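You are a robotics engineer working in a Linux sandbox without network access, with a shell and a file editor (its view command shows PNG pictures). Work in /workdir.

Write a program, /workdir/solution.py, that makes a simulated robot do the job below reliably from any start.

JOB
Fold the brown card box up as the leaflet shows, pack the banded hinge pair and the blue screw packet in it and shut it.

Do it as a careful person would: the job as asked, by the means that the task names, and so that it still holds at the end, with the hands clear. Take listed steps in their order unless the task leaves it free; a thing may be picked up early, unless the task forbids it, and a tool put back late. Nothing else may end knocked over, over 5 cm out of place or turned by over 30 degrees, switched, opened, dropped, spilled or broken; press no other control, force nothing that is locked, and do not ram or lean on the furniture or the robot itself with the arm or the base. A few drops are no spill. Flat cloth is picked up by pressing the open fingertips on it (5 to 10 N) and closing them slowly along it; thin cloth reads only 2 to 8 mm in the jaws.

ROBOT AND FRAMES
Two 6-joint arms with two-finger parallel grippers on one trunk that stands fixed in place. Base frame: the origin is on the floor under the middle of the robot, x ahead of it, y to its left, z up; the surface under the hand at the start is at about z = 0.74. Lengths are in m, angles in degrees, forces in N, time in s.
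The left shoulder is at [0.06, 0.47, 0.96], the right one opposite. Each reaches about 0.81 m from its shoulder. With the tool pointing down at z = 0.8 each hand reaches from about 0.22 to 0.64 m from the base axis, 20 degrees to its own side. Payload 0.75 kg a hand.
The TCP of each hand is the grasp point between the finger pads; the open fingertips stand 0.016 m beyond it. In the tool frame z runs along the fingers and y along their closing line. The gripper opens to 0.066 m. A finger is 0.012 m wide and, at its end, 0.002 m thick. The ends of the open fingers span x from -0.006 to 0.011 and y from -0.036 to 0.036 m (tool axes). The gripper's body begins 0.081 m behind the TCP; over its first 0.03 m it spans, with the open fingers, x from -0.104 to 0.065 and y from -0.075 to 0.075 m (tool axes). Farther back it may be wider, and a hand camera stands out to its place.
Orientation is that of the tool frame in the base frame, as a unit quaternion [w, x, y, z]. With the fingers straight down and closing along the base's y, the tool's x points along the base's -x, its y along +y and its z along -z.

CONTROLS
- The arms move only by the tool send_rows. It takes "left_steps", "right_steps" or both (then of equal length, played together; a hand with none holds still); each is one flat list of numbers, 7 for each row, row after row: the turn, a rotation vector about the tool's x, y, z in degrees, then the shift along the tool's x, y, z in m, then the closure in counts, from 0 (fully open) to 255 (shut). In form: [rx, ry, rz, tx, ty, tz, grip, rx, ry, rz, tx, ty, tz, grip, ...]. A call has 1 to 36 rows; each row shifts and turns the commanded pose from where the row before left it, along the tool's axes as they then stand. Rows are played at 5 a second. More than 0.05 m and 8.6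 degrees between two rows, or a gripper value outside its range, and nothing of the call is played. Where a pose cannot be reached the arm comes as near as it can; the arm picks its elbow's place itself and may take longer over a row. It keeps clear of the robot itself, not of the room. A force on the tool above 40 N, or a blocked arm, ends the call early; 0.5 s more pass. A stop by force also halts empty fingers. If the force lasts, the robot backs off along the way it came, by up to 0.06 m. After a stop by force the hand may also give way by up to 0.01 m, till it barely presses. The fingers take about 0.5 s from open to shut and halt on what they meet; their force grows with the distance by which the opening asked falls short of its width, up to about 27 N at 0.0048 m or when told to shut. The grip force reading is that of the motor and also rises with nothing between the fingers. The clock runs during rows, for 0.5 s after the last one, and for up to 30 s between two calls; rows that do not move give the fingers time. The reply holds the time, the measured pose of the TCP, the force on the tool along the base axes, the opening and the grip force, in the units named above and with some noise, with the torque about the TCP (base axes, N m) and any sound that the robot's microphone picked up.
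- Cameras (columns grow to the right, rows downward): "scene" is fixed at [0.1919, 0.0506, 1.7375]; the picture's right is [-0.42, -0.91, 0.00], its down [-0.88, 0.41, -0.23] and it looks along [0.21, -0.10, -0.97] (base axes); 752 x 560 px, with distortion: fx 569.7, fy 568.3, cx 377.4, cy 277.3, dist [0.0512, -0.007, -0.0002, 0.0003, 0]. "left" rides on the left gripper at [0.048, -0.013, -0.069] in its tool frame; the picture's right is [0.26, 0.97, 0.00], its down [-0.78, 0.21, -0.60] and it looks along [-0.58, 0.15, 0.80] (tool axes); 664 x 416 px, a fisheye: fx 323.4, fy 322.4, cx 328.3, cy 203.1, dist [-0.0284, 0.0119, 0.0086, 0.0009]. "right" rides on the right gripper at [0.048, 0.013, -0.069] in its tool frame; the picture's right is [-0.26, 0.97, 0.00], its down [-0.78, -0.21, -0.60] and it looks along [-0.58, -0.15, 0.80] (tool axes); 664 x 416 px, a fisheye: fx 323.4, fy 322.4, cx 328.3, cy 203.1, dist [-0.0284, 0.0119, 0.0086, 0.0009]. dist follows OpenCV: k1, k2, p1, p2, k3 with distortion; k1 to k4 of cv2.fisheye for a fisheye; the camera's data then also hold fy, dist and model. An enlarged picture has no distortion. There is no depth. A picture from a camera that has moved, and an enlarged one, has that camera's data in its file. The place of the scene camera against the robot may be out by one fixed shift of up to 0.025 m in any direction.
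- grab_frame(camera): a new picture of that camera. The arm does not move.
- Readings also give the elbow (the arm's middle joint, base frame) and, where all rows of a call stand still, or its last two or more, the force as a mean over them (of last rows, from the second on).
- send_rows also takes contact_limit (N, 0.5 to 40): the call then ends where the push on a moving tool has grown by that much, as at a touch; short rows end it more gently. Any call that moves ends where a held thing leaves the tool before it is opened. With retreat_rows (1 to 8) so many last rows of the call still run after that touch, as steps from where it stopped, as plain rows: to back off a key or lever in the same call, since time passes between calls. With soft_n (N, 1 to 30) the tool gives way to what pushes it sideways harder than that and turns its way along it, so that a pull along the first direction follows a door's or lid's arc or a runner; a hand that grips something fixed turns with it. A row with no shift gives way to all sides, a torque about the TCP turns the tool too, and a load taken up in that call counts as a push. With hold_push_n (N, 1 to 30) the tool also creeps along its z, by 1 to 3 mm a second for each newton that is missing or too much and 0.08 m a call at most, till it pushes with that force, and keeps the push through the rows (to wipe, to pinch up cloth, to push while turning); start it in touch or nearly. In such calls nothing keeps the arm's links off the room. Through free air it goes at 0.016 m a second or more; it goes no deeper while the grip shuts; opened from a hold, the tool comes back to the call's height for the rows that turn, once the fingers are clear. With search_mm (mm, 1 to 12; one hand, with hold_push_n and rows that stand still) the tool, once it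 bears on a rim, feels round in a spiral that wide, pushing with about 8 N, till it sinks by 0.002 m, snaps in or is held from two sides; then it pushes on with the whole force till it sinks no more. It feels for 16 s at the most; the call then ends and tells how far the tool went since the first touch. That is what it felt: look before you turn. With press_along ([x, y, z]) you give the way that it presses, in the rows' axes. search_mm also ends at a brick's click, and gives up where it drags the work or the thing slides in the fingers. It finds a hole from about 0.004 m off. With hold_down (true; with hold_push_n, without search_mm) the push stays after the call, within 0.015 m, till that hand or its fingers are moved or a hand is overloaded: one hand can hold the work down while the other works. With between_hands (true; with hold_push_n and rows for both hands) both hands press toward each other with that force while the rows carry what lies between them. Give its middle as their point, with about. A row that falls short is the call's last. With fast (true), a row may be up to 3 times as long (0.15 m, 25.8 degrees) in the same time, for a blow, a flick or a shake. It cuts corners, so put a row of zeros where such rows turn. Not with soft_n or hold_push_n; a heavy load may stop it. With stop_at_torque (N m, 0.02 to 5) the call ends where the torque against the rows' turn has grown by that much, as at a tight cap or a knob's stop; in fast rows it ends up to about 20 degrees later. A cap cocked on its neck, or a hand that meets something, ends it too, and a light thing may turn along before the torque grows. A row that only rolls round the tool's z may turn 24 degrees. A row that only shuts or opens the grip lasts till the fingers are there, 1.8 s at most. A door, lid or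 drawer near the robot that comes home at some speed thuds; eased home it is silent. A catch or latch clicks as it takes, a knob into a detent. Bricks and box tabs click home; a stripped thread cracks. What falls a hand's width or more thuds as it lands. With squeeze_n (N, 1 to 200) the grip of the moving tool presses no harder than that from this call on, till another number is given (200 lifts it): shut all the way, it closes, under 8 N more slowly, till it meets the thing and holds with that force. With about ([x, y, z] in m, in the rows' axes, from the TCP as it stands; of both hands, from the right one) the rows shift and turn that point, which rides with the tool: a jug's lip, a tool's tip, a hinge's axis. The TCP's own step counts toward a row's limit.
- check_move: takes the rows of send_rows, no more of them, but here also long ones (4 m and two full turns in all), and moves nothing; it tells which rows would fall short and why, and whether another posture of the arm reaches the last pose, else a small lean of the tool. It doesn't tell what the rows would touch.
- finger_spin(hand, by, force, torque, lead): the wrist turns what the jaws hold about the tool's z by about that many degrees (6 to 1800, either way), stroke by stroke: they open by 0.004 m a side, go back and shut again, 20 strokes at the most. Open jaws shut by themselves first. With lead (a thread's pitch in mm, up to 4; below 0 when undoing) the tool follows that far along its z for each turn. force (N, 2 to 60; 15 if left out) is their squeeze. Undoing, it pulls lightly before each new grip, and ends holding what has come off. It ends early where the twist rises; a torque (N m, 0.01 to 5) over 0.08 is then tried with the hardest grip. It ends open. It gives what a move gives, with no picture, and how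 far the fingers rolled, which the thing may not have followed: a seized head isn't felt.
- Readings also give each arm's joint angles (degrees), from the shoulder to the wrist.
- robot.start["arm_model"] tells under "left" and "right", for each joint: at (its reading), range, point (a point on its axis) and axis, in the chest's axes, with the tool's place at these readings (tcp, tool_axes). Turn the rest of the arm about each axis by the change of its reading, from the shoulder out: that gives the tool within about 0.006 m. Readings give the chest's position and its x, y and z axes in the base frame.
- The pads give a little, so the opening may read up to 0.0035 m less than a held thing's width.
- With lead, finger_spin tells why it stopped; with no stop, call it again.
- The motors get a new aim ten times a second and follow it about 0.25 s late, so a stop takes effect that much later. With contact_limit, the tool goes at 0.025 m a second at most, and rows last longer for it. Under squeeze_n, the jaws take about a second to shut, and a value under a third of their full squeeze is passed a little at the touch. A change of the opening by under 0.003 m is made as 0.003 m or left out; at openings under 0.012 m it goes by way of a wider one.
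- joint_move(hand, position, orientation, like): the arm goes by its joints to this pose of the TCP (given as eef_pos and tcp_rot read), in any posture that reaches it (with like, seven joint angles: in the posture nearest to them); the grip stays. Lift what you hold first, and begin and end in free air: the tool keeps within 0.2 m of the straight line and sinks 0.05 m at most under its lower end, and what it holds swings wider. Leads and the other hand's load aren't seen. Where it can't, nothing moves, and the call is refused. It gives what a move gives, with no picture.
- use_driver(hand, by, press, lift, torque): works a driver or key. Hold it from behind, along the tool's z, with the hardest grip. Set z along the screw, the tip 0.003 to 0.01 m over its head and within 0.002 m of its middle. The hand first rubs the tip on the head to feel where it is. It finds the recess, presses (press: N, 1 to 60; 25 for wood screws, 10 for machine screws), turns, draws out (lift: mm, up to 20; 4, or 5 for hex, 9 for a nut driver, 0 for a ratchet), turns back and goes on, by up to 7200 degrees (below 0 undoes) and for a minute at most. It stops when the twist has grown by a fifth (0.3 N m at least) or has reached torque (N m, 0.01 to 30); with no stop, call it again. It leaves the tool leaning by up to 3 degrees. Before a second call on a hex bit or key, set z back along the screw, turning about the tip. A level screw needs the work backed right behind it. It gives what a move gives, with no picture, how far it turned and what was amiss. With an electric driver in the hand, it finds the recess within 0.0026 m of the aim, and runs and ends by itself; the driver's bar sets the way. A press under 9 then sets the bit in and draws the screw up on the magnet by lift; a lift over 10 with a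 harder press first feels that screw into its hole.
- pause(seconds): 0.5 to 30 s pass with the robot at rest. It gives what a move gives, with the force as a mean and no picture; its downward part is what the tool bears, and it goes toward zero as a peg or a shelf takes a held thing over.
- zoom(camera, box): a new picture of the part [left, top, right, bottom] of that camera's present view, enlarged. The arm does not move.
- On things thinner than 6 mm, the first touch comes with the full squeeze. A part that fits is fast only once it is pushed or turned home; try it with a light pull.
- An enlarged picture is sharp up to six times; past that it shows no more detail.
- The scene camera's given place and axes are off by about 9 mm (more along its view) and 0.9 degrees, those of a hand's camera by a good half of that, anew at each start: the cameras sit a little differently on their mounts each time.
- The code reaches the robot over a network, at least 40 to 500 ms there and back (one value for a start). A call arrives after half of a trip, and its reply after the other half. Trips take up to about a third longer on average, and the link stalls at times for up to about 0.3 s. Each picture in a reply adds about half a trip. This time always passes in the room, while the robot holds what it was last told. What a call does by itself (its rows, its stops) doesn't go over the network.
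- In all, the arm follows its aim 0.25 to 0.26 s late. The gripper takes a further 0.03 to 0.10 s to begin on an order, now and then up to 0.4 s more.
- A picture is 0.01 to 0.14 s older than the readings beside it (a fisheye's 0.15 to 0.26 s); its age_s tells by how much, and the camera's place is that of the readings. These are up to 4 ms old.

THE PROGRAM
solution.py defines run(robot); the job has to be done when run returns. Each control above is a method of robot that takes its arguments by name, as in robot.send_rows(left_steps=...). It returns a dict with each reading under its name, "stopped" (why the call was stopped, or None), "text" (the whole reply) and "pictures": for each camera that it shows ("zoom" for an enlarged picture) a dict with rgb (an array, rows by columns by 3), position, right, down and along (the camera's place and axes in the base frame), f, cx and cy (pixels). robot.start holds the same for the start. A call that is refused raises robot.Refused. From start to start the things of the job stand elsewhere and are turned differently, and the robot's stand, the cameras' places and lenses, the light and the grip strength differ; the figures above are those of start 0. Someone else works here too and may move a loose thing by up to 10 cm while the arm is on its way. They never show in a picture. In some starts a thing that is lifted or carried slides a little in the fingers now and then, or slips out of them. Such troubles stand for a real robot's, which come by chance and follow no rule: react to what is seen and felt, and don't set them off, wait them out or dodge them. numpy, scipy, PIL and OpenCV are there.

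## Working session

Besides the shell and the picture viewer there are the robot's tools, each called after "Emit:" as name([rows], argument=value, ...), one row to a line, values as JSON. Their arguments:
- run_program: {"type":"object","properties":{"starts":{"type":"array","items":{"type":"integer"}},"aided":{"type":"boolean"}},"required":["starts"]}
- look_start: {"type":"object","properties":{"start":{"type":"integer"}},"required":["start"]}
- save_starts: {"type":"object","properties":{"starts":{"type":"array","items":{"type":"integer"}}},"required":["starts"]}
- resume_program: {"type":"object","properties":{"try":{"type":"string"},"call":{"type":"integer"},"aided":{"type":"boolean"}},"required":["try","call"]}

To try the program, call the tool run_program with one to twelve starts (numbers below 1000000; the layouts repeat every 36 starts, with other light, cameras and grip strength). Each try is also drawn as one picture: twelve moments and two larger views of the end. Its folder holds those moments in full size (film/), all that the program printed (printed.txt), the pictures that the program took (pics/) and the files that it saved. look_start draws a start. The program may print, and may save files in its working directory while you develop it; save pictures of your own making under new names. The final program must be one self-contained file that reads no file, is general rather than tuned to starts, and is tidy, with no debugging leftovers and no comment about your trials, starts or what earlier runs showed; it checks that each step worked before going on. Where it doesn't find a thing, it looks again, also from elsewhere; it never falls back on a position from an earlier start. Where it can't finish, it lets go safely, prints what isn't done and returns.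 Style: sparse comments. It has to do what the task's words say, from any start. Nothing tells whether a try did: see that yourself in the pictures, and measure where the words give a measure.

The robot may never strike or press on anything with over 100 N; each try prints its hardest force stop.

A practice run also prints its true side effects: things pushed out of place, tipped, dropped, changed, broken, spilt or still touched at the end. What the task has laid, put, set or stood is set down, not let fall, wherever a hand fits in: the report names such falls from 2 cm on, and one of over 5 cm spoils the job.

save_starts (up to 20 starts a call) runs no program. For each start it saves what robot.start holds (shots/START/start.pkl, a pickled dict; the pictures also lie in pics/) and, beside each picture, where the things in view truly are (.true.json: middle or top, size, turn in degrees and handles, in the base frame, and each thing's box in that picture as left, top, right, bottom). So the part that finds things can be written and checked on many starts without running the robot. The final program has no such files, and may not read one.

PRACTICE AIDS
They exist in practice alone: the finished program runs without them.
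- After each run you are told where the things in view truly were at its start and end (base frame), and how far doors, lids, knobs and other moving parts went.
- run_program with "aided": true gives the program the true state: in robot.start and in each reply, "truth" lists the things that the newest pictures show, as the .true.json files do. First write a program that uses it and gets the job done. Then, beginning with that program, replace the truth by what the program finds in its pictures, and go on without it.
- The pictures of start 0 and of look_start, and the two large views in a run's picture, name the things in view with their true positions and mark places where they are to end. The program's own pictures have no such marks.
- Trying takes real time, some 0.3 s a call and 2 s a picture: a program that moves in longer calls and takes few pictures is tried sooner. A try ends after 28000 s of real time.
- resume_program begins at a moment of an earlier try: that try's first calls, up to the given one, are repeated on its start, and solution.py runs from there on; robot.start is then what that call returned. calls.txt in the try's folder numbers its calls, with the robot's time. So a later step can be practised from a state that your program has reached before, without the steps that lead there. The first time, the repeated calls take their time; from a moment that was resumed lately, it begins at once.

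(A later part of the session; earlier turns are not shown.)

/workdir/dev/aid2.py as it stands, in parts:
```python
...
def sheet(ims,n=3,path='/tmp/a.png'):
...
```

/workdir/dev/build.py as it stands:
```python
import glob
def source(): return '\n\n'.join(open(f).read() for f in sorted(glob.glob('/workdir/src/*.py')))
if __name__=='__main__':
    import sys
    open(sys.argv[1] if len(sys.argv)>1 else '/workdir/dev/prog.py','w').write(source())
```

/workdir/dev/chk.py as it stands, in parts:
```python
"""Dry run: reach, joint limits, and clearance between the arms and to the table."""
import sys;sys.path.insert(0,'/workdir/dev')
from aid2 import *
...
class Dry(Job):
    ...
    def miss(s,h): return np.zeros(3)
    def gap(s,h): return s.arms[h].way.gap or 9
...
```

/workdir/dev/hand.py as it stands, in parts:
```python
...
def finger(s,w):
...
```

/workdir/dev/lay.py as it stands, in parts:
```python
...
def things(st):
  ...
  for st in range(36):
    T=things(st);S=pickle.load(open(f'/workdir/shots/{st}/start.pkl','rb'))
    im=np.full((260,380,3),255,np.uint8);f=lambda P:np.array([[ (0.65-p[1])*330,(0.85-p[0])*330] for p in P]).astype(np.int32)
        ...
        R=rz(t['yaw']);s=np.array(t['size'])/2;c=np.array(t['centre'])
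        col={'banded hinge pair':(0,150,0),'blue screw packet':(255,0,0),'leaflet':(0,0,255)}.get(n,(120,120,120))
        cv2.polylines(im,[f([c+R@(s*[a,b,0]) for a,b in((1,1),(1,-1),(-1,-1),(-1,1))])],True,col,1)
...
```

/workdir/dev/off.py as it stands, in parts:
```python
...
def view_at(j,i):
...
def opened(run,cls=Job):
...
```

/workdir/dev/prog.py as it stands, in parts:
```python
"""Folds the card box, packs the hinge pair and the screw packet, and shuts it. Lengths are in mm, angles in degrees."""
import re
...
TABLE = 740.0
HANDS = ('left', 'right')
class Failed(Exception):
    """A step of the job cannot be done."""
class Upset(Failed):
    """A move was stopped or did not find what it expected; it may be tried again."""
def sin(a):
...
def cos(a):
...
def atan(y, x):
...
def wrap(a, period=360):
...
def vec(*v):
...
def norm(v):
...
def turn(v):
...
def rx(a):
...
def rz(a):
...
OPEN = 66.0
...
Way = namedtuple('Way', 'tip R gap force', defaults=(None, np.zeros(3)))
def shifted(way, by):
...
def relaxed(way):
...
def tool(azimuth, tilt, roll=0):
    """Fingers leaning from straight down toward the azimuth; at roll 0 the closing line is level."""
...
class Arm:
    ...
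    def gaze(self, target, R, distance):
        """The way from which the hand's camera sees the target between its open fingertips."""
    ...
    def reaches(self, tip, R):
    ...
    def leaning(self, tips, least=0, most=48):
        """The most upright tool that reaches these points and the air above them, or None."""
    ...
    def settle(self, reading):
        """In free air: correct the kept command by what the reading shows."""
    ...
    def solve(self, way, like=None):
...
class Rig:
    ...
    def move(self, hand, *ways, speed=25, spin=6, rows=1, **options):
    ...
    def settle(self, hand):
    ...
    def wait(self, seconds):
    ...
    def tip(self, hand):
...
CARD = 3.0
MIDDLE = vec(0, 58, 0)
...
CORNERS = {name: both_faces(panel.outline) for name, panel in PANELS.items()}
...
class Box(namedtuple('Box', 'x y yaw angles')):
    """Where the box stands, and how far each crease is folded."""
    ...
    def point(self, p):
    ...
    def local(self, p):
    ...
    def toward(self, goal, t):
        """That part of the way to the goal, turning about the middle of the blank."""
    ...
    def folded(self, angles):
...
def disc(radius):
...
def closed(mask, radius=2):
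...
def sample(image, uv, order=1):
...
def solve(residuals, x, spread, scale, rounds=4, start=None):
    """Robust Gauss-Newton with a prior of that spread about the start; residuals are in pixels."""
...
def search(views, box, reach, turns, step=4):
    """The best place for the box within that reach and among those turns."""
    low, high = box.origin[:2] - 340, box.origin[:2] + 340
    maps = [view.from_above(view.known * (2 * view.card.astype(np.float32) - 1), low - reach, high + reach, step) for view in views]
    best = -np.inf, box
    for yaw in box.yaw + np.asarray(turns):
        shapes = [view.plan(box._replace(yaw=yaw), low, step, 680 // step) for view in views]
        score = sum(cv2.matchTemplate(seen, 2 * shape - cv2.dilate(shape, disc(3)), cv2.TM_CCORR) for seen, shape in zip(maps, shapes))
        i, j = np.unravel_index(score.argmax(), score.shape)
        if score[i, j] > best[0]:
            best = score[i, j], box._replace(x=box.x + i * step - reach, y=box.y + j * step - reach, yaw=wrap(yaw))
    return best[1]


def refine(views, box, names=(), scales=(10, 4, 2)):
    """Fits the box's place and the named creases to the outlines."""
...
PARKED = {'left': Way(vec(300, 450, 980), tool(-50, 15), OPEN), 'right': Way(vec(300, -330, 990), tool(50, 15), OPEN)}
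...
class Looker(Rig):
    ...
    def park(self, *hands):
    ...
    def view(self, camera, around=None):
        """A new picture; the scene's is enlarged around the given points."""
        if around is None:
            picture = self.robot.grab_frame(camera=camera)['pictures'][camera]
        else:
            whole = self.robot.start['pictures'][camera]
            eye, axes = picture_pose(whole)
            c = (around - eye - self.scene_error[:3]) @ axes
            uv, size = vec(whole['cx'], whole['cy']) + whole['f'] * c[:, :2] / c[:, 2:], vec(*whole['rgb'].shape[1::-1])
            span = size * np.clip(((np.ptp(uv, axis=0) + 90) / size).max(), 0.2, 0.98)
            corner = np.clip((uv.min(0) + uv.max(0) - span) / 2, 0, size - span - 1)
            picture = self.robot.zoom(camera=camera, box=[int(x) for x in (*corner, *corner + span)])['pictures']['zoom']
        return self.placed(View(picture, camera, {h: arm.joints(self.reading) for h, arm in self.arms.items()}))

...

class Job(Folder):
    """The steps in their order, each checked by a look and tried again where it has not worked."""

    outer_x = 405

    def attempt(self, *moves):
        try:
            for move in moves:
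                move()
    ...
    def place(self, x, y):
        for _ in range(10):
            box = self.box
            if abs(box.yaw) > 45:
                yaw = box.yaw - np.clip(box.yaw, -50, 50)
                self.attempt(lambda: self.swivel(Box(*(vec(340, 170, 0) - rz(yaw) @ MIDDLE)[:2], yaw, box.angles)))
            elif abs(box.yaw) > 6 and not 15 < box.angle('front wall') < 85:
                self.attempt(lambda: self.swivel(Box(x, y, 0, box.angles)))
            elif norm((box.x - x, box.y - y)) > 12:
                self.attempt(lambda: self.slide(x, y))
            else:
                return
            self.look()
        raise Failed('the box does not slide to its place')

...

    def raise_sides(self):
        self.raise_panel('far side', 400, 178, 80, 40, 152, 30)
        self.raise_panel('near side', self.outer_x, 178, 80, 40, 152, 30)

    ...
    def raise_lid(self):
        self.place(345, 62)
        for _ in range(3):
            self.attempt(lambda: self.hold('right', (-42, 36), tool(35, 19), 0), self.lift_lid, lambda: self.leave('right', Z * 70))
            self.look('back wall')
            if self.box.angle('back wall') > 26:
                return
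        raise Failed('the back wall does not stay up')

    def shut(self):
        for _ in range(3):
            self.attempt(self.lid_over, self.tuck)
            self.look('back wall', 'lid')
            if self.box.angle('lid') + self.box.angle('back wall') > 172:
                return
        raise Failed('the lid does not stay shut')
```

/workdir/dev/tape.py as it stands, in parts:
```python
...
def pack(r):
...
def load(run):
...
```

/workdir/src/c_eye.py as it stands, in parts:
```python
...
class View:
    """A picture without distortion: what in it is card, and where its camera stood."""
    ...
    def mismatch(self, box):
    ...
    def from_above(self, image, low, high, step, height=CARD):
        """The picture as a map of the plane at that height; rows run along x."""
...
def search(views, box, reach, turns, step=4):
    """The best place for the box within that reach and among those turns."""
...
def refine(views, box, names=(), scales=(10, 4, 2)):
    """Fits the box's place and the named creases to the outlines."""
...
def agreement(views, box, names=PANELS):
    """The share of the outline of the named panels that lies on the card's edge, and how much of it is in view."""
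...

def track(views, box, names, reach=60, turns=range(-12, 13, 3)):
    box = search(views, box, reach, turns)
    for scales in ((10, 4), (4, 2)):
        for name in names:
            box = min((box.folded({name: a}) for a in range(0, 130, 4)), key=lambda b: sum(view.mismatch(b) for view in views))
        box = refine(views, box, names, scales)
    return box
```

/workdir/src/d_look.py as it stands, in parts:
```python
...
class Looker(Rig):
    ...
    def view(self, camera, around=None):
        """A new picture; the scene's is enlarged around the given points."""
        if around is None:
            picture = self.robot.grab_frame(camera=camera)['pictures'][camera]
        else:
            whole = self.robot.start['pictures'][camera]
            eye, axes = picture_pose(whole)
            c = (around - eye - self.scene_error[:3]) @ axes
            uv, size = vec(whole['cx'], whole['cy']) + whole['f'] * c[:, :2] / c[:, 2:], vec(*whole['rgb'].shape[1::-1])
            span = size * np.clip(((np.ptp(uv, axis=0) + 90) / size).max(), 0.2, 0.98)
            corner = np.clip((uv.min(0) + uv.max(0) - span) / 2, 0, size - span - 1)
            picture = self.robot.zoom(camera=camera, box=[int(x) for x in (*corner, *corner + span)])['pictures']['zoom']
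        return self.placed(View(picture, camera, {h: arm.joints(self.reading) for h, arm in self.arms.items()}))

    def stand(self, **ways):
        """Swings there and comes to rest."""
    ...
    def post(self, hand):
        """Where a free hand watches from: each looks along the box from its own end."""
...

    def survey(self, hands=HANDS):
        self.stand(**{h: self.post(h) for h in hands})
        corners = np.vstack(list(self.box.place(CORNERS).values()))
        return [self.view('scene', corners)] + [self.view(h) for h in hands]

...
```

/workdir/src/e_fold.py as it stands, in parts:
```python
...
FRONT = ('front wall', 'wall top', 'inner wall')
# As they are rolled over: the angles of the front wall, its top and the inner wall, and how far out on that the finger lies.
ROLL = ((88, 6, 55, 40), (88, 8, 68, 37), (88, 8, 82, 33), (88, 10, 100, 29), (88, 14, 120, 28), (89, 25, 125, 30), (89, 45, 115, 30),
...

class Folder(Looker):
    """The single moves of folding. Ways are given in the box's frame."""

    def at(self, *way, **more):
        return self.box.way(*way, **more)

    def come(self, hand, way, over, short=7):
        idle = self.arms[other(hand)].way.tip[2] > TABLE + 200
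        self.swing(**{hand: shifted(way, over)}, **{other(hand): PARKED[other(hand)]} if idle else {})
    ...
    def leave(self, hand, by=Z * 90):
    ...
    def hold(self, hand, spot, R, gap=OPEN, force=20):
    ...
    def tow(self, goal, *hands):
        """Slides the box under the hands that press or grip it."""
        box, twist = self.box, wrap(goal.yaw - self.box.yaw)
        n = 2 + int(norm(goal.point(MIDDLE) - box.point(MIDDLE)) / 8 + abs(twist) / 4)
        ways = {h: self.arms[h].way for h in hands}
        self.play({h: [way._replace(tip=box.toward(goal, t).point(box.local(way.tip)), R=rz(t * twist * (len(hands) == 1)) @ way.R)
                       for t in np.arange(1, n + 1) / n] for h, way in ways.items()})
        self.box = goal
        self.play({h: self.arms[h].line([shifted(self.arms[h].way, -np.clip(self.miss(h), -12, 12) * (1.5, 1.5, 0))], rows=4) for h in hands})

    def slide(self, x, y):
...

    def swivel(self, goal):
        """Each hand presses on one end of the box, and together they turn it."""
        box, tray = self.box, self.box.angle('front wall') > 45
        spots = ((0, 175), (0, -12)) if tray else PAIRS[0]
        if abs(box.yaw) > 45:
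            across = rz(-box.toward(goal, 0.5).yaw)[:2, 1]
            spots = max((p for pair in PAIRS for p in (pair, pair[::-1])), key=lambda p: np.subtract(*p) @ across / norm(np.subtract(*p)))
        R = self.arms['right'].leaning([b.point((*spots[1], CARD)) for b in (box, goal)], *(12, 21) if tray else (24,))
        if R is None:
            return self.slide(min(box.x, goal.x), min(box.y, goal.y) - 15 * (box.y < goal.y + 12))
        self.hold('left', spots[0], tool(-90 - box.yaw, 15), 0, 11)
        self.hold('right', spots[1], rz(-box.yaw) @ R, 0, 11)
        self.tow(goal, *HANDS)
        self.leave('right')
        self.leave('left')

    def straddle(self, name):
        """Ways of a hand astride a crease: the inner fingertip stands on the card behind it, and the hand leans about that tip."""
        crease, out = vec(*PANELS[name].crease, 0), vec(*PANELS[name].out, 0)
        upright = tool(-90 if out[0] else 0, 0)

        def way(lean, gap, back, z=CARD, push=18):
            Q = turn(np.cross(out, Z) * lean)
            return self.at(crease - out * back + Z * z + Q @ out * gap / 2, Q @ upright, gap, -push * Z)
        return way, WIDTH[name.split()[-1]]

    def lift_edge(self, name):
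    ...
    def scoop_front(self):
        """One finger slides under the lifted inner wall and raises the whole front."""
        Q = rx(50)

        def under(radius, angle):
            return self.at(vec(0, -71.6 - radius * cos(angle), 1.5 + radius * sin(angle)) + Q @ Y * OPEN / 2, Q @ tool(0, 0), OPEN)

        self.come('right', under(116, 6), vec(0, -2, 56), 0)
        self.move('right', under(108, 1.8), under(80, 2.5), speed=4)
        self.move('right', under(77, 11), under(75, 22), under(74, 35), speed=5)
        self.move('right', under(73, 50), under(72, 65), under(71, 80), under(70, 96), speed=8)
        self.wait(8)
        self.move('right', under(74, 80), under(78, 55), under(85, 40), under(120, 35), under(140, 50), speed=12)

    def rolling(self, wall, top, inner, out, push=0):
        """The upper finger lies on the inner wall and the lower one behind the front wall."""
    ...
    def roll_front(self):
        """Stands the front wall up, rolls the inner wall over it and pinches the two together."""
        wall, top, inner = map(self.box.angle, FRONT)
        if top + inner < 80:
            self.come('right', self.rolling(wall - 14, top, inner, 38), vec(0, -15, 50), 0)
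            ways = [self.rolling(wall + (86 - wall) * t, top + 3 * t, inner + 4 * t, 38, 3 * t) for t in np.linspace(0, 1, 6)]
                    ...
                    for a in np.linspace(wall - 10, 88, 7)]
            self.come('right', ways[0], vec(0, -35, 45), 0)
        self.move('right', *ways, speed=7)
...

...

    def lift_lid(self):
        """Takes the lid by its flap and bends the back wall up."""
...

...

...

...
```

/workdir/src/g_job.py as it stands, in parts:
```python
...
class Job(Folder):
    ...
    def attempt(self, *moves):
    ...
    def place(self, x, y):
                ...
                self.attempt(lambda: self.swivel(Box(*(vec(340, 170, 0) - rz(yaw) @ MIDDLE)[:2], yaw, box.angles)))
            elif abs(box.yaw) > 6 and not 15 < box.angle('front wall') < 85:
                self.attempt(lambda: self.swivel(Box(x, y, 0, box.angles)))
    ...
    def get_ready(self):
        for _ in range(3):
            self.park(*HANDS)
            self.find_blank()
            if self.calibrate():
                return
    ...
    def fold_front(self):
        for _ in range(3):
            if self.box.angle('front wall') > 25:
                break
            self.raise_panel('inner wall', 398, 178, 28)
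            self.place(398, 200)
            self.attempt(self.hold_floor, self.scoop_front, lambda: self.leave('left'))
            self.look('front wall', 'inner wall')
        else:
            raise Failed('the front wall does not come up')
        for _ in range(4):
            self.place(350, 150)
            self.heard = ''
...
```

```bash
cd /workdir; cat > dev/ed.py <<'E'
def sub(f,a,b):
    s=open(f).read();assert s.count(a)==1,(f,a,s.count(a));open(f,'w').write(s.replace(a,b))
def between(f,a,b,new):
    s=open(f).read();i=s.index(a);j=s.index(b,i) if b else len(s);open(f,'w').write(s[:i]+new+s[j:])
E
python - <<'E'
import sys;sys.path.insert(0,'dev')
from ed import *
f='src/e_fold.py'
between(f,'# As they are rolled over','class Folder','''# As the inner wall is rolled over: the angles of the wall's top and of the inner wall, and how far out on that the finger lies.
ROLL = (25, 25, 28), (45, 25, 28), (65, 25, 28), (85, 25, 28), (92, 35, 29), (93, 50, 32), (93, 65, 37), (90, 90, 41)
# Where two hands press on the blank to turn it: near corners, so that each load bears right under its finger.
PAIRS = ((60, 130), (-56, -118)), ((-60, 130), (56, -118)), ((120, 56), (-120, -56)), ((-120, 56), (120, -56))


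''')
sub(f,'np.clip(self.miss(h), -12, 12) * (1.5, 1.5, 0)','np.clip(self.miss(h), -20, 20) * (1.2, 1.2, 0)')
between(f,'    def swivel(','    def straddle','''    def swivel(self, goal):
        """Each hand presses on one end of the blank, and together they turn it."""
        box, across = self.box, rz(-self.box.toward(goal, 0.5).yaw)[:2, 1]
        spots = max((p for pair in PAIRS for p in (pair, pair[::-1])), key=lambda p: np.subtract(*p) @ across / norm(np.subtract(*p)))
        R = self.arms['right'].leaning([b.point((*spots[1], CARD)) for b in (box, goal)], 6)
        if R is None:
            return self.slide(min(box.x, goal.x), min(box.y, goal.y))
        self.hold('left', spots[0], tool(-90 - box.yaw, 15), 0, 10)
        self.hold('right', spots[1], rz(-box.yaw) @ R, 0, 10)
        self.tow(goal, *HANDS)
        self.leave('right')
        self.leave('left')

    def square_tray(self):
        way = self.at((-20, -68, 28), tool(0, 0), 36)
        self.come('right', way, Z * 70, 0)
        self.move('right', way._replace(gap=0), rows=6, squeeze_n=20)
        self.tow(self.box._replace(yaw=0), 'right')
        self.release()

    def release(self):
        way = relaxed(self.arms['right'].way)
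        self.move('right', *[way._replace(gap=gap) for gap in (13, 18, 24, 34)], rows=2)
        self.leave('right', Z * 70)

''')
between(f,"        self.move('right', under(108, 1.8)","        self.wait(8)","""        self.move('right', under(108, 1.8), under(78, 2.5), speed=4)
        self.move('right', under(74, 11), under(71, 22), under(69, 35), speed=5)
        self.move('right', under(68, 50), under(67, 65), under(67, 80), under(67, 94), speed=8)
""")
between(f,"            self.come('right', self.rolling(wall - 14","        else:","""            self.come('right', self.rolling(wall - 14, top, inner, 28), vec(0, -15, 50), 0)
            ways = [self.rolling(wall + (86 - wall) * t, top + 3 * t, inner + 4 * t, 28, 3 * t) for t in np.linspace(0, 1, 6)]
""")
between(f,"            self.come('right', ways[0], vec(0, -35","    def lift_lid","""            ways.append(self.rolling(88, top, inner, 14))
            self.come('right', ways[0], vec(0, -35, 45), 0)
        self.move('right', *ways, speed=7)
        self.box = self.box.folded(dict(zip(FRONT, (55, 55, 55))))
        ways = [self.rolling(88, *stage, 8) for stage in ROLL if sum(stage[:2]) > min(top + inner + 8, 140)]
        self.move('right', *ways, speed=4, spin=3, squeeze_n=200)
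        self.move('right', ways[-1]._replace(gap=0), rows=6)
        if self.gap('right') < 4:
            raise Upset('the front wall is not in the pinch')

    def lock_front(self):
        \"\"\"Rocking the pinch outward lifts the tabs over the floor; rocking it inward pushes them into their slots.\"\"\"
        way = self.arms['right'].way
        top = way.tip - 30 * way.R[:, 2]
        for angle in (-12, -20, -26, -32) + (-6, -18, -24, -29, -34) * 4:
            Q = turn(rz(self.box.yaw) @ X * angle)
            self.move('right', Way(top + Q @ (way.tip - top), Q @ way.R, 0, -4 * Z), spin=2.5)
            if 'click' in self.heard:
                self.box = self.box.folded(dict(zip(FRONT, (90, 82, 98))))
                break
        self.release()

""")
f='src/g_job.py'
between(f,"            elif abs(box.yaw) > 6","            else:","""            elif abs(box.yaw) > 5 and box.angle('front wall') < 15:
                self.attempt(lambda: self.swivel(Box(x, y, 0, box.angles)))
            elif norm((box.x - x, box.y - y)) > 12:
                self.attempt(lambda: self.slide(x, y))
            elif abs(box.yaw) > 8 and box.angle('front wall') > 80:
                self.attempt(self.square_tray)
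""")
sub(f,"'inner wall', 398, 178, 28","'inner wall', 398, 178, 11")
sub(f,"self.box.angle('front wall') > 25","self.box.angle('front wall') > 22")
sub(f,"""        for _ in range(3):
            if self.box.angle('front wall') > 22:
                break
""","""        for _ in range(4):
""")
sub(f,"""            self.look('front wall', 'inner wall')
""","""            self.look('front wall', 'inner wall')
            if self.box.angle('front wall') > 22:
                break
""")
f='src/c_eye.py'
between(f,'def track(',None,'''def track(views, box, names, reach):
    box = search(views, box, reach, range(-reach // 5, reach // 5 + 1, 3))
    for scales in ((10, 4), (4, 2)):
        for name in names:
            box = min((box.folded({name: a}) for a in range(0, 130, 4)), key=lambda b: sum(view.mismatch(b) for view in views))
        box = refine(views, box, names, scales)
    return box
''')
f='src/d_look.py'
between(f,'    def survey(',None,'''    def survey(self, close):
        self.stand(**{h: self.post(h) for h in HANDS})
        corners = np.vstack(list(self.box.place(CORNERS).values()))
        return [self.view('scene', corners if close else None)] + [self.view(h) for h in HANDS]

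    def look(self, *names):
        """Finds the box again, and the angles of the named creases; if it is not where it was left, the search widens."""
        for reach in (60, 180, 240, 60):
            self.views = self.survey(reach == 60)
            box = track(self.views, self.box, names, reach)
            if agreement(self.views, box)[0] < 0.45:
                names = (*names, *(n for n in ('far side', 'near side', 'front wall', 'back wall') if n not in names))
                continue
            moved, self.box = norm(box.origin - self.box.origin), box
            if moved < 70:
                return
        raise Failed('the box is not found again')
''')
E
python dev/build.py; python dev/chk.py 428 | grep -v jump; for b in 450,70,36 510,230,21 370,160,178 410,50,-34 300,280,17 319,19,-8 420,290,-9 340,80,-22; do echo $b; B=$b python dev/chk.py 405 raise_sides | grep -v -E 'jump|##'; done
python - <<'E'
import sys;sys.path.insert(0,'/workdir/dev')
from aid2 import *
import pickle
from lay import things
ims=[]
for st in (0,1,4,5,9,11,12,13,19,22,27,31):
    S=pickle.load(open(f'/workdir/shots/{st}/start.pkl','rb'));v=View(S['pictures']['scene'])
    im=np.clip(v.from_above(v.rgb,(200,-460),(720,120),1.5,10),0,255).astype(np.uint8)[::-1,::-1,::-1].copy()
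    cv2.putText(im,str(st),(5,20),0,.7,(0,0,255),2);ims.append(im)
sheet(ims,4)
E
```

```text
## raise_sides 5
## fold_ears 286
fold_ear 918 ['hands 22eye/rail']
## fold_front 428
scoop_front 932 ['r rod 17arm']
scoop_front 933 ['r rod 15arm']
## crease_lid 636
## raise_lid 1013
## shut 1070
lid_over 1017 ['l table 10rail']
450,70,36
510,230,21
hold 781 ['r limit 5q2']
370,160,178
410,50,-34
hold 780 ['r rod 15eye']
hold 780 ['r rod 1rail']
hold 781 ['r rod 2rail']
tow 788 ['r rod 3rail']
300,280,17
319,19,-8
hold 780 ['r rod 13f-']
hold 780 ['r rod 2rail']
hold 781 ['r rod 1rail']
tow 788 ['r rod 2eye']
420,290,-9
340,80,-22
hold 780 ['r rod 18rail']
```

View /tmp/a.png

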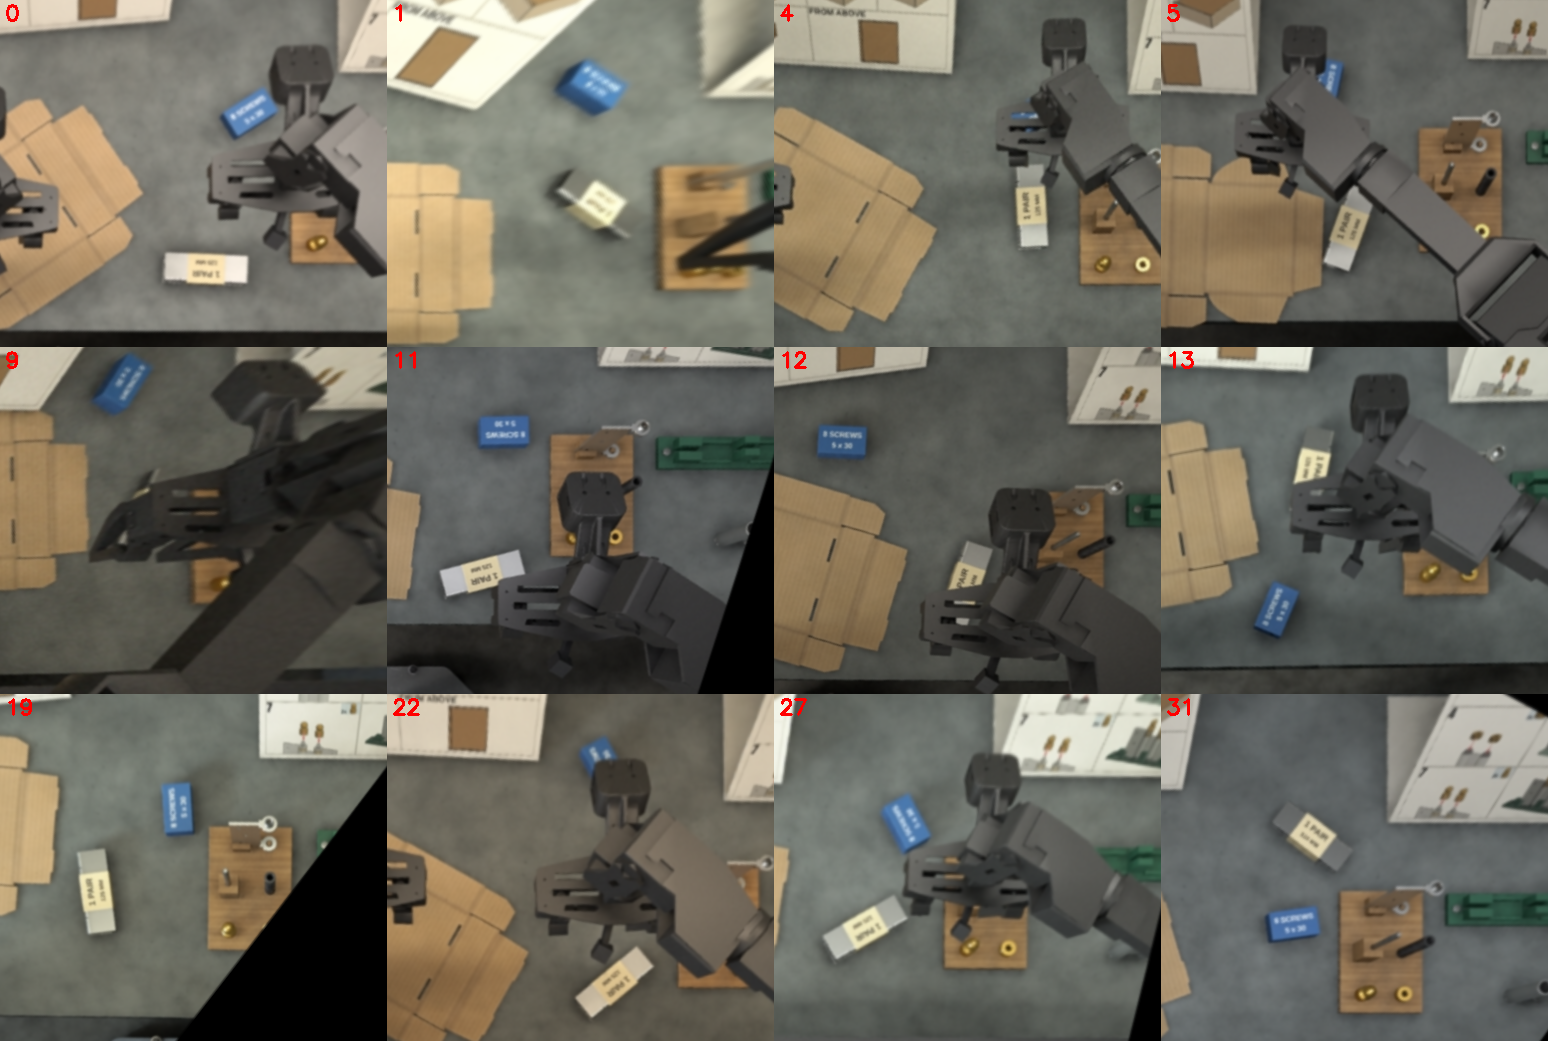

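```bash
cd /workdir; cat > dev/t11.py <<'E'
import sys;sys.path.insert(0,'/workdir/dev')
from aid2 import *
import pickle,json,glob
from lay import things
rows=[];ims=[]
for st in range(36):
    S=pickle.load(open(f'/workdir/shots/{st}/start.pkl','rb'));T=things(st)
    for cam in('scene','right'):
        v=View(S['pictures'][cam]);t=T['banded hinge pair'];c=np.array(t['centre'])*1000
        top=v.from_above(v.rgb,c[:2]-110,c[:2]+110,1,18);W=v.from_above(v.warm.astype(np.float32),c[:2]-110,c[:2]+110,1,18);L=top.sum(2)
        table=np.median(v.light[(v.frame>0)&(np.abs(v.warm)<.03)&(v.light>.3*v.bright)])
        M=cv2.getRotationMatrix2D((110,110),0,1)
        m=cv2.morphologyEx(((L>1.25*table)&(W>.03)&(W<.15)).astype(np.uint8),cv2.MORPH_OPEN,disc(2));m[:60]=0;m[160:]=0;m[:,:60]=0;m[:,160:]=0
        if m.sum()>1200:
            card=(v.warm>.15)&(v.light>table)
            rows.append((st,cam[0],*np.median(top[m>0],0).astype(int),round(float(np.median(W[m>0])),3),round(float(np.median(L[m>0])/table),2),int(table),round(float(np.median(v.warm[card])),2) if card.any() else 0,round(float(np.median(v.light[card])/table),2) if card.any() else 0))
        if cam=='right' and st%3!=2: im=np.clip(top,0,255).astype(np.uint8)[::-1,::-1,::-1].copy();cv2.putText(im,str(st),(5,20),0,.7,(0,0,255),2);ims.append(im)
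A=np.array([r[2:] for r in rows],float);print(len(A));np.set_printoptions(precision=3)
for k in 'sr': print(k,np.percentile(A[[r[1]==k for r in rows]],[0,10,50,90,100],axis=0))
sheet(ims,8)
E
python dev/t11.py
```

```text
54
s [[168.    156.    125.      0.038   1.89  208.      0.15    1.12 ]
 [193.    176.    137.      0.059   2.    222.      0.16    1.14 ]
 [211.    195.    157.      0.082   2.23  249.      0.17    1.26 ]
 [241.    230.    180.      0.088   2.43  304.      0.18    1.43 ]
 [249.    249.    228.      0.093   2.67  360.      0.18    1.69 ]]
r [[207.    208.    157.      0.037   1.62  288.      0.16    1.07 ]
 [226.4   215.6   174.      0.048   1.662 293.4     0.17    1.1  ]
 [240.    230.    189.      0.072   1.96  340.      0.18    1.12 ]
 [253.    251.4   214.2     0.094   2.21  409.      0.18    1.196]
 [253.    254.    233.      0.105   2.27  456.      0.19    1.23 ]]
```

View /tmp/a.png

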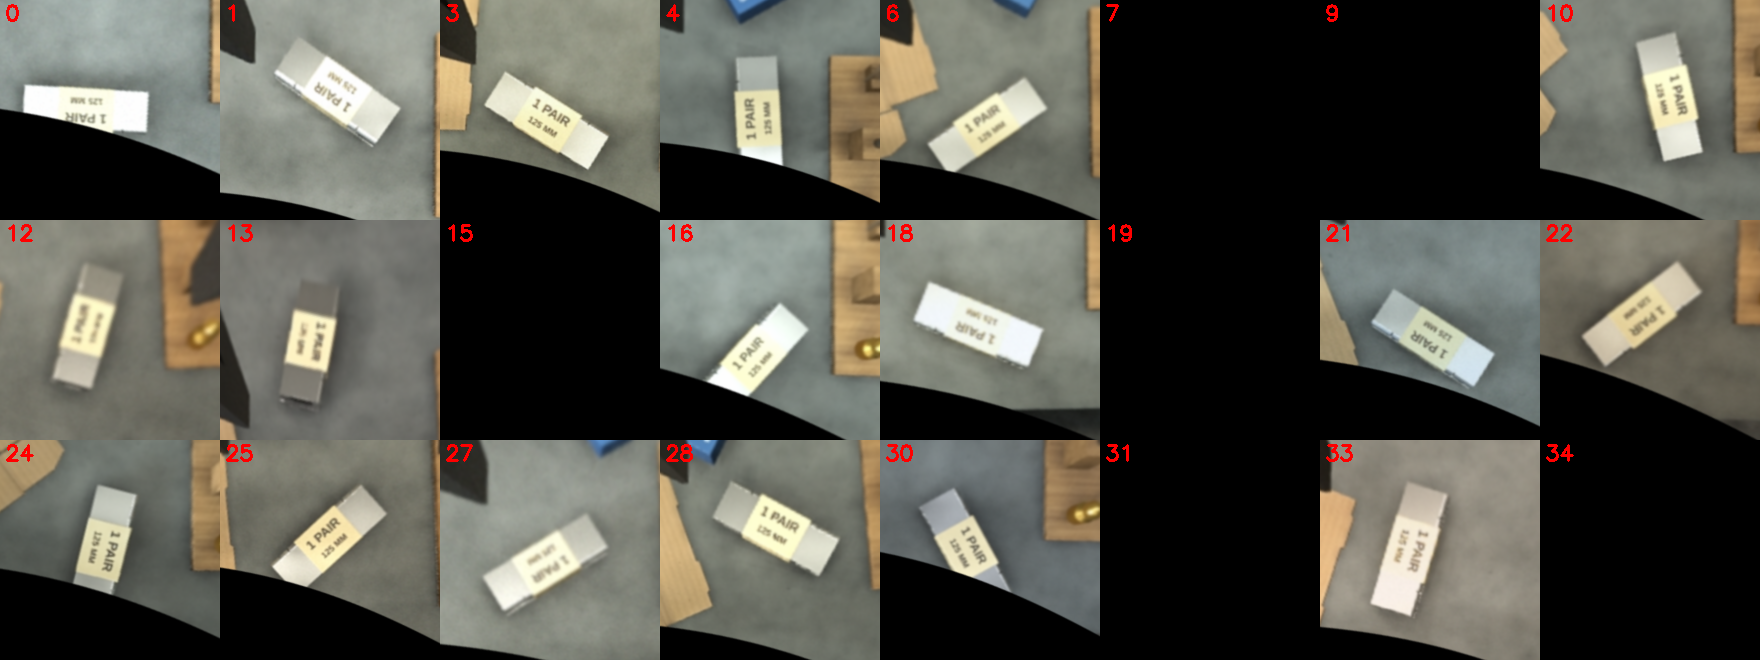

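```bash
cd /workdir; cat > src/f_items.py <<'E'
# ---------------------------------------------------------------- the things to pack

# The mark is the part that has a colour of its own: the hinge pair's band, and all of the packet.
Kind = namedtuple('Kind', 'name length width height mark')
HINGE, PACKET = Kind('hinge pair', 123, 43, 18, 62), Kind('screw packet', 72, 42, 22, 72)
MAP_LOW, MAP_HIGH, CELL = vec(170, -470), vec(760, 330), 1.5
# The part of the table that the box and the hands need for folding.
WORK_LOW, WORK_HIGH = vec(235, -60), vec(522, 500)
GRIP_HEIGHT, CARRY_HEIGHT, TALLEST = 3, 72, 135


class Item(namedtuple('Item', 'kind x y yaw')):
    @property
    def origin(self):
        return vec(self.x, self.y, TABLE)

    def footprint(self, ends=0, sides=0):
        a, b = self.kind.length / 2 + ends, self.kind.width / 2 + sides
        return self.origin + vec(*product(np.linspace(-a, a, 17), np.linspace(-b, b, 9), [0])) @ rz(self.yaw).T


def cells(points):
    return (np.asarray(points)[:, 1::-1] - MAP_LOW[::-1]) / CELL


def covered(points, like):
    return cv2.fillConvexPoly(np.zeros(like.shape, np.uint8), cv2.convexHull(np.int32(cells(points))), 1)


def vote(views, height, test):
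    """Maps of how far the views agree that the test holds in the plane at that height: from -1 to 1, and 0 where none sees."""
    total, count = 0, 0
    for view in views:
        grey = view.light[(view.known > 0) & (np.abs(view.warm) < 0.03)]
        light, warm, known = (view.from_above(image, MAP_LOW, MAP_HIGH, CELL, height)
                              for image in (view.light / np.median(grey), view.warm, view.known))
        total, count = total + known * (2 * np.array(test(light, warm), np.float32) - 1), count + known
    return total / np.maximum(count, 1)


def looks_blue(light, warm):
    return [closed(warm < -0.13, 4)] * 2


def looks_banded(light, warm):
    """Pale, and cream or printed on."""
    pale = (light > 1.4) & (warm < 0.13)
    body = closed(pale, 4)
    return body, body & ((warm > 0.035) | cv2.dilate(body & ~pale, disc(4)))


def looks_bare(light, warm):
    return (np.abs(warm) < 0.05) & (light > 0.5) & (light < 1.42)


def recognise(views, kind):
    """The best match of the thing's top, or None."""
    maps, best, half = vote(views, kind.height, looks_banded if kind is HINGE else looks_blue), (0.55, None), 54
    x, y = CELL * np.mgrid[-half:half + 1, -half:half + 1]
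    for yaw in range(0, 180, 2):
        along, across = np.abs(x * cos(yaw) + y * sin(yaw)), np.abs(y * cos(yaw) - x * sin(yaw))
        mark, body, halo = ((along < length / 2 + rim) & (across < kind.width / 2 + rim)
                            for length, rim in ((kind.mark, 0), (kind.length, 0), (kind.length, 9)))
        score = sum(cv2.matchTemplate(seen, np.float32(mark / mark.sum() - rest / rest.sum()) / 4, cv2.TM_CCORR)
                    for seen, rest in zip(maps, (halo & ~body, halo & ~mark)))
        if score.max() > best[0]:
            place = MAP_LOW + CELL * (half + vec(*np.unravel_index(score.argmax(), score.shape)))
            best = score.max(), Item(kind, *place, yaw)
    return best[1]


class Packer(Folder):
    """Finds the things to pack, and moves them with the right hand."""

    def scan(self):
        """Views of the table beside the box."""
        self.park('left')
        views = []
        for x, y, azimuth in ((470, -30, 75), (400, -130, 10), (500, -200, 25)):
            self.stand(right=self.arms['right'].gaze(vec(x, y, TABLE), tool(azimuth, 0), 400))
            views += [self.view('right'), self.view('scene')]
        return views

    def map_table(self):
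        """Finds both things, the bare table, and how far each point is from whatever else stands on it."""
        for _ in range(2):
            views = self.scan()
            self.items = {kind: recognise(views, kind) for kind in (HINGE, PACKET)}
            if all(self.items.values()):
                break
        else:
            raise Failed('the things to pack are not found')
        votes = vote(views, 0, looks_bare)
        self.bare = closed((votes > -0.3) & (votes != 0), 3)
        self.bare |= cv2.dilate(self.under_box(self.box), disc(6))
        for item in self.items.values():
            self.bare |= covered(item.footprint(12, 12), self.bare)
        standing = cv2.erode(closed((self.bare == 0) & (votes < 0), 10), disc(14))
        self.room = CELL * cv2.distanceTransform(1 - standing, cv2.DIST_L2, 5)

    def under_box(self, box):
        return np.bitwise_or.reduce([covered(corners, self.bare) for corners in box.place(CORNERS).values()])

    def find(self, kind):
        """Looks closely where the thing was last, and all over the table if it is not there."""
        arm, item = self.arms['right'], self.items[kind]
        for _ in range(3):
            azimuth = 10 if self.in_box(item) else atan(*(item.origin - arm.shoulder)[1::-1])
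            ways = (arm.gaze(item.origin, tool(azimuth, tilt), 290) for tilt in range(0, 41, 5))
            self.stand(right=next((way for way in ways if arm.reaches(*way[:2])), PARKED['right']))
            seen = recognise([self.view('right')], kind)
            if seen and norm(seen.origin - item.origin) < 40:
                self.items[kind] = seen
                return seen
            item = seen or recognise(self.scan(), kind) or item
        raise Failed(f'the {kind.name} is not found')

    def in_box(self, item):
        return bool(np.all(np.abs(self.box.local(item.footprint())[:, :2]) < (93, 77)))

    def clearance(self, way):
        arm = self.arms['right']
        balls = arm.balls(arm.solve(way))
        balls = balls[balls[:, 2] - balls[:, 3] < TABLE + TALLEST]
        return min(np.min(sample(self.room, cells(balls)) - balls[:, 3]), 40)

    def grasp(self, item):
        """The upright grip across the thing that keeps best clear, or None where it is out of reach."""
        arm, ways = self.arms['right'], [Way(item.origin + GRIP_HEIGHT * Z, tool(item.yaw + a, 0), OPEN) for a in (0, 180)]
        ways = [way for way in ways if all(arm.reaches(way.tip + up * Z, way.R) for up in (0, CARRY_HEIGHT + 15))]
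        return max(ways, key=lambda way: self.clearance(way) + 5 * way.R[:, 0] @ (-0.7, -0.7, 0), default=None)

    def free_spot(self, item, keep_out):
        """The nearest place where the thing is out of the way and can be gripped, and to which it can be brought."""
        rest = self.items[PACKET if item.kind is HINGE else HINGE]
        free = self.bare & (1 - covered(rest.footprint(6, 6), self.bare))
        path = free & (1 - self.under_box(self.box))
        carried = self.grasp(item) is not None
        goals = [Item(item.kind, *p) for p in product(range(300, 580, 8), range(-330, -30, 8), (0, 45, 90, 135) if carried else [item.yaw])]
        goals.sort(key=lambda goal: norm(goal.origin - item.origin) + abs(wrap(goal.yaw - item.yaw, 180)) / 3)
        for least, goal in product((5, -15), goals):
            if sample(keep_out, cells(goal.footprint(8, 8)), 0).any() or not sample(path, cells(goal.footprint(6, 17)), 0).all():
                continue
            way, line = self.grasp(goal), np.linspace(item.footprint(), goal.footprint(), 12).reshape(-1, 3)
            if way and self.arms['right'].reaches(way.tip + (8, 8, 80), way.R) and self.clearance(way) > least \
                    and np.mean(sample(self.bare if carried else path, cells(line), 0)) > 0.98:
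                return goal
        raise Failed(f'there is no free place for the {item.kind.name}')

    def drag(self, item, goal):
        """Draws a thing that is too far away to grip by pressing on its top."""
        tips = [place.origin + item.kind.height * Z for place in (item, goal)]
        R = self.arms['right'].leaning(tips, 0, 57)
        if R is None:
            raise Failed(f'the {item.kind.name} is out of reach')
        first, last = (Way(tip + 6 * abs(R[2, 0]) * Z, R, 16, -8 * Z) for tip in tips)
        self.come('right', relaxed(first), Z * 90)
        self.move('right', relaxed(first), first, speed=3, rows=3)
        self.move('right', last, speed=7)
        self.move('right', shifted(last, -np.clip(self.miss('right'), -20, 20) * (1, 1, 0)), rows=4)
        self.items[item.kind] = goal
        self.leave('right')

    def carry(self, item, goal, down):
        """Grips the thing, and sets it down at that way."""
        grip, up = self.grasp(item), CARRY_HEIGHT * Z
        self.come('right', grip, up + 15 * Z, 30)
        self.move('right', grip, speed=6)
        if self.miss('right')[2] > 7:
            raise Upset('a finger has landed on something')
        self.move('right', grip._replace(gap=0), rows=7, squeeze_n=200)
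        width = self.gap('right')
        if not 14 < width < 50:
            raise Upset(f'the {item.kind.name} is not in the grip')
        down = down._replace(gap=0)
        try:
            for way, speed in ((shifted(grip._replace(gap=0), up), 10), (shifted(down, up), 18), (shifted(down, up), 5), (shifted(down, 9 * Z), 8)):
                self.move('right', way, speed=speed, carrying=True)
                self.settle('right')
                if self.gap('right') < 8:
                    raise Upset(f'the {item.kind.name} has slipped out')
            self.move('right', down._replace(force=-4 * Z), speed=2, rows=5)
            if self.miss('right')[2] > 11:
                raise Upset(f'the {item.kind.name} does not reach the bottom')
        except Upset:
            self.put_back(grip)
            raise
        self.items[item.kind] = goal
        self.move('right', down._replace(gap=width + 11), rows=5)
        self.leave('right', -100 * down.R[:, 2])

    def put_back(self, grip):
        """Sets what the hand still holds down where it was taken."""
        way = relaxed(self.arms['right'].way)._replace(gap=0)
        if self.gap('right') > 8:
            self.move('right', way._replace(tip=vec(*way.tip[:2], TABLE + CARRY_HEIGHT + 10)),
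                      shifted(grip._replace(gap=0), CARRY_HEIGHT * Z), grip._replace(gap=0, force=-4 * Z), speed=8)

    def shift(self, item, keep_out):
        goal = self.free_spot(item, keep_out)
        if self.grasp(item):
            self.carry(item, goal, self.grasp(goal))
        else:
            self.drag(item, goal)

    def put_in(self, item, y):
        """Lays the thing along the box; the hand leans as little as its reach allows."""
        ways = (self.at((0, y, CARD + GRIP_HEIGHT + item.kind.width / 2 * sin(lean)), rx(lean) @ tool(0, 0)) for lean in range(0, 21, 2))
        way = next((way for way in ways if self.arms['right'].reaches(way.tip + CARRY_HEIGHT * Z, way.R)), None)
        if way is None:
            raise Upset('the box is out of reach')
        self.carry(item, Item(item.kind, *way.tip[:2], self.box.yaw), way)
E
python - <<'E'
import sys;sys.path.insert(0,'dev')
from ed import *
f='src/g_job.py'
sub(f,'class Job(Folder)','class Job(Packer)')
sub(f,'    def raise_sides(self):','''    def needed_room(self):
        """What the blank sweeps on its way to the work, and the work itself."""
        room = covered(vec(*product(*zip(WORK_LOW, WORK_HIGH))), self.bare)
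        for t in np.linspace(0, 1, 13):
            box = self.box.toward(Box(410, 178, 0, {}), t) if abs(self.box.yaw) < 45 else turning_place(self.box.yaw * t)
            room |= cv2.dilate(self.under_box(box), disc(3 + round(8 * t)))
        return room

    def clear_way(self):
        """Sets aside the things to pack where they lie in the way of the folding."""
        self.map_table()
        room = self.needed_room()
        for _ in range(7):
            kinds = [kind for kind, item in self.items.items() if sample(room, cells(item.footprint()), 0).any()]
            if not kinds:
                return
            self.attempt(lambda: self.shift(self.find(kinds[-1]), room))
            self.find(kinds[-1])
        raise Failed('the table is not cleared for folding')

    def raise_sides(self):''')
sub(f,"""                yaw = box.yaw - np.clip(box.yaw, -50, 50)
                self.attempt(lambda: self.swivel(Box(*(vec(340, 170, 0) - rz(yaw) @ MIDDLE)[:2], yaw, box.angles)))
""","""                self.attempt(lambda: self.swivel(turning_place(box.yaw - np.clip(box.yaw, -50, 50))))
""")
sub(f,"class Job(","""def turning_place(yaw):
    return Box(*(vec(340, 170, 0) - rz(yaw) @ MIDDLE)[:2], yaw, {})


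class Job(""")
sub(f,"self.place(345, 62)","self.place(335, 48)")
sub(f,'    def shut(self):','''    def pack(self):
        for kind in (HINGE, PACKET):
            for _ in range(8):
                self.look()
                item, hinge = self.find(kind), self.items[HINGE]
                if self.in_box(item):
                    break
                if self.grasp(item):
                    front = kind is HINGE or self.box.local(hinge.origin)[1] > 10
                    self.attempt(lambda: self.put_in(item, -21 if front else 35))
                else:
                    self.attempt(lambda: self.shift(item, cv2.dilate(self.under_box(self.box), disc(28))))
            else:
                raise Failed(f'the {kind.name} is not in the box')

    def shut(self):''')
E
python dev/build.py
cat > dev/t12.py <<'E'
import sys;sys.path.insert(0,'/workdir/dev')
from off import *
import prog,time
from lay import things
src=open('/workdir/dev/prog.py').read().replace('(0.55, None), 54','(0.2, None), 54').replace('    return best[1]\n\n\nclass Packer','    return best\n\n\nclass Packer');G={};exec(src,G)
for run in sys.argv[1:]:
    st=int(run.split('start')[1]);T=things(st);j=opened(run);I=[i for i,x in enumerate(j.robot.t) if x[0] in('zoom','grab_frame')]
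    V=[view_at(j,i) for i in I[:1]+I[11:20:2]]
    for k,n in((G['HINGE'],'banded hinge pair'),(G['PACKET'],'blue screw packet')):
        t=T[n];out=[]
        for vs in [[v] for v in V]+[V]:
            s,it=G['recognise'](vs,k)
            out.append('-' if it is None else '%.2f(%.0f,%.0f,%.0f)'%(s,it.x-1000*t['centre'][0],it.y-1000*t['centre'][1],wrap(it.yaw-t['yaw'],180)))
        print(st,n[:3],*out)
E
time python dev/t12.py 039_start0 039_start8 039_start22 039_start24 038_start33
```

```text
0 ban 0.63(-5,-2,2) 0.59(-2,249,-54) 0.52(67,108,-46) 0.51(97,405,-14) 0.67(58,430,84) 0.33(-26,376,-30) 0.64(-5,-2,2)
0 blu 0.84(-7,6,0) 0.27(-313,438,-50) 0.26(-85,424,76) 0.73(-8,5,6) 0.26(-306,252,16) 0.57(-20,29,2) 0.76(-7,5,2)
8 ban 0.56(6,338,72) 0.71(16,235,-16) 0.54(-0,169,-18) 0.79(-86,464,78) 0.73(-60,72,-28) 0.59(4,342,-50) 0.57(-5,1,-2)
8 blu 0.87(-10,3,1) 0.27(-218,98,53) 0.23(-127,352,-57) 0.26(-162,93,-17) 0.45(-19,-18,-47) 0.25(-104,178,1) 0.78(-8,3,1)
22 ban 0.79(2,3,-2) 0.61(72,442,22) 0.58(246,448,-14) 0.46(126,442,-60) 0.69(87,390,-72) 0.64(106,423,76) 0.78(2,3,-2)
22 blu 0.70(-10,6,0) 0.27(-270,224,74) 0.26(-169,226,26) 0.27(-342,236,42) 0.27(-378,353,52) 0.26(-193,251,24) 0.70(-10,6,0)
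24 ban 0.90(0,4,0) 0.66(122,331,46) 0.67(119,346,-44) 0.76(4,7,-56) 0.65(120,340,-42) 0.64(280,-32,4) 0.85(-1,4,-2)
24 blu 0.77(-5,4,-2) 0.27(-311,346,80) 0.25(-276,218,-38) 0.27(-304,319,-4) 0.27(-128,158,-64) 0.58(-34,28,0) 0.66(-2,2,0)
33 ban 0.31(-120,208,-77) 0.67(87,180,-3) 0.60(120,334,-75) 0.60(-32,294,-43) 0.69(33,206,-9) 0.60(-100,200,31) 0.46(-8,4,-5)
33 blu 0.21(-198,398,52) 0.27(-316,409,8) 0.27(-90,268,72) 0.26(-85,349,-84) 0.28(-242,248,-82) 0.26(-7,388,-82) 0.27(-276,32,-50)
real	0m37.438s
user	0m46.264s
sys	0m0.906s
```

```bash
cd /workdir; cat > dev/t13.py <<'E'
import sys;sys.path.insert(0,'/workdir/dev')
from off import *
ims=[]
for run,ks in (('039_start8',(0,1,3,4)),('039_start24',(3,)),('038_start33',(0,))):
    j=opened(run);I=[i for i,x in enumerate(j.robot.t) if x[0] in('zoom','grab_frame')];I=I[:1]+I[11:20:2]
    for k in ks:
        v=view_at(j,I[k]);m=vote([v],18,looks_banded);print(np.median(v.light[(v.known > 0) & (np.abs(v.warm) < 0.03)]),v.bright)
        ims+=[np.clip(v.from_above(v.rgb,MAP_LOW,MAP_HIGH,CELL,18),0,255).astype(np.uint8)[::-1,::-1,::-1],np.uint8(127+127*np.dstack([m[0],m[1],m[1]]))[::-1,::-1]]
sheet([cv2.resize(i,None,fx=.75,fy=.75) for i in ims],4)
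E
python dev/t13.py
```

```text
308.70642 573.5969
390.48642 522.9013
290.76996 483.6506
408.31702 542.35016
285.37836 520.90594
227.72148 543.74384
```

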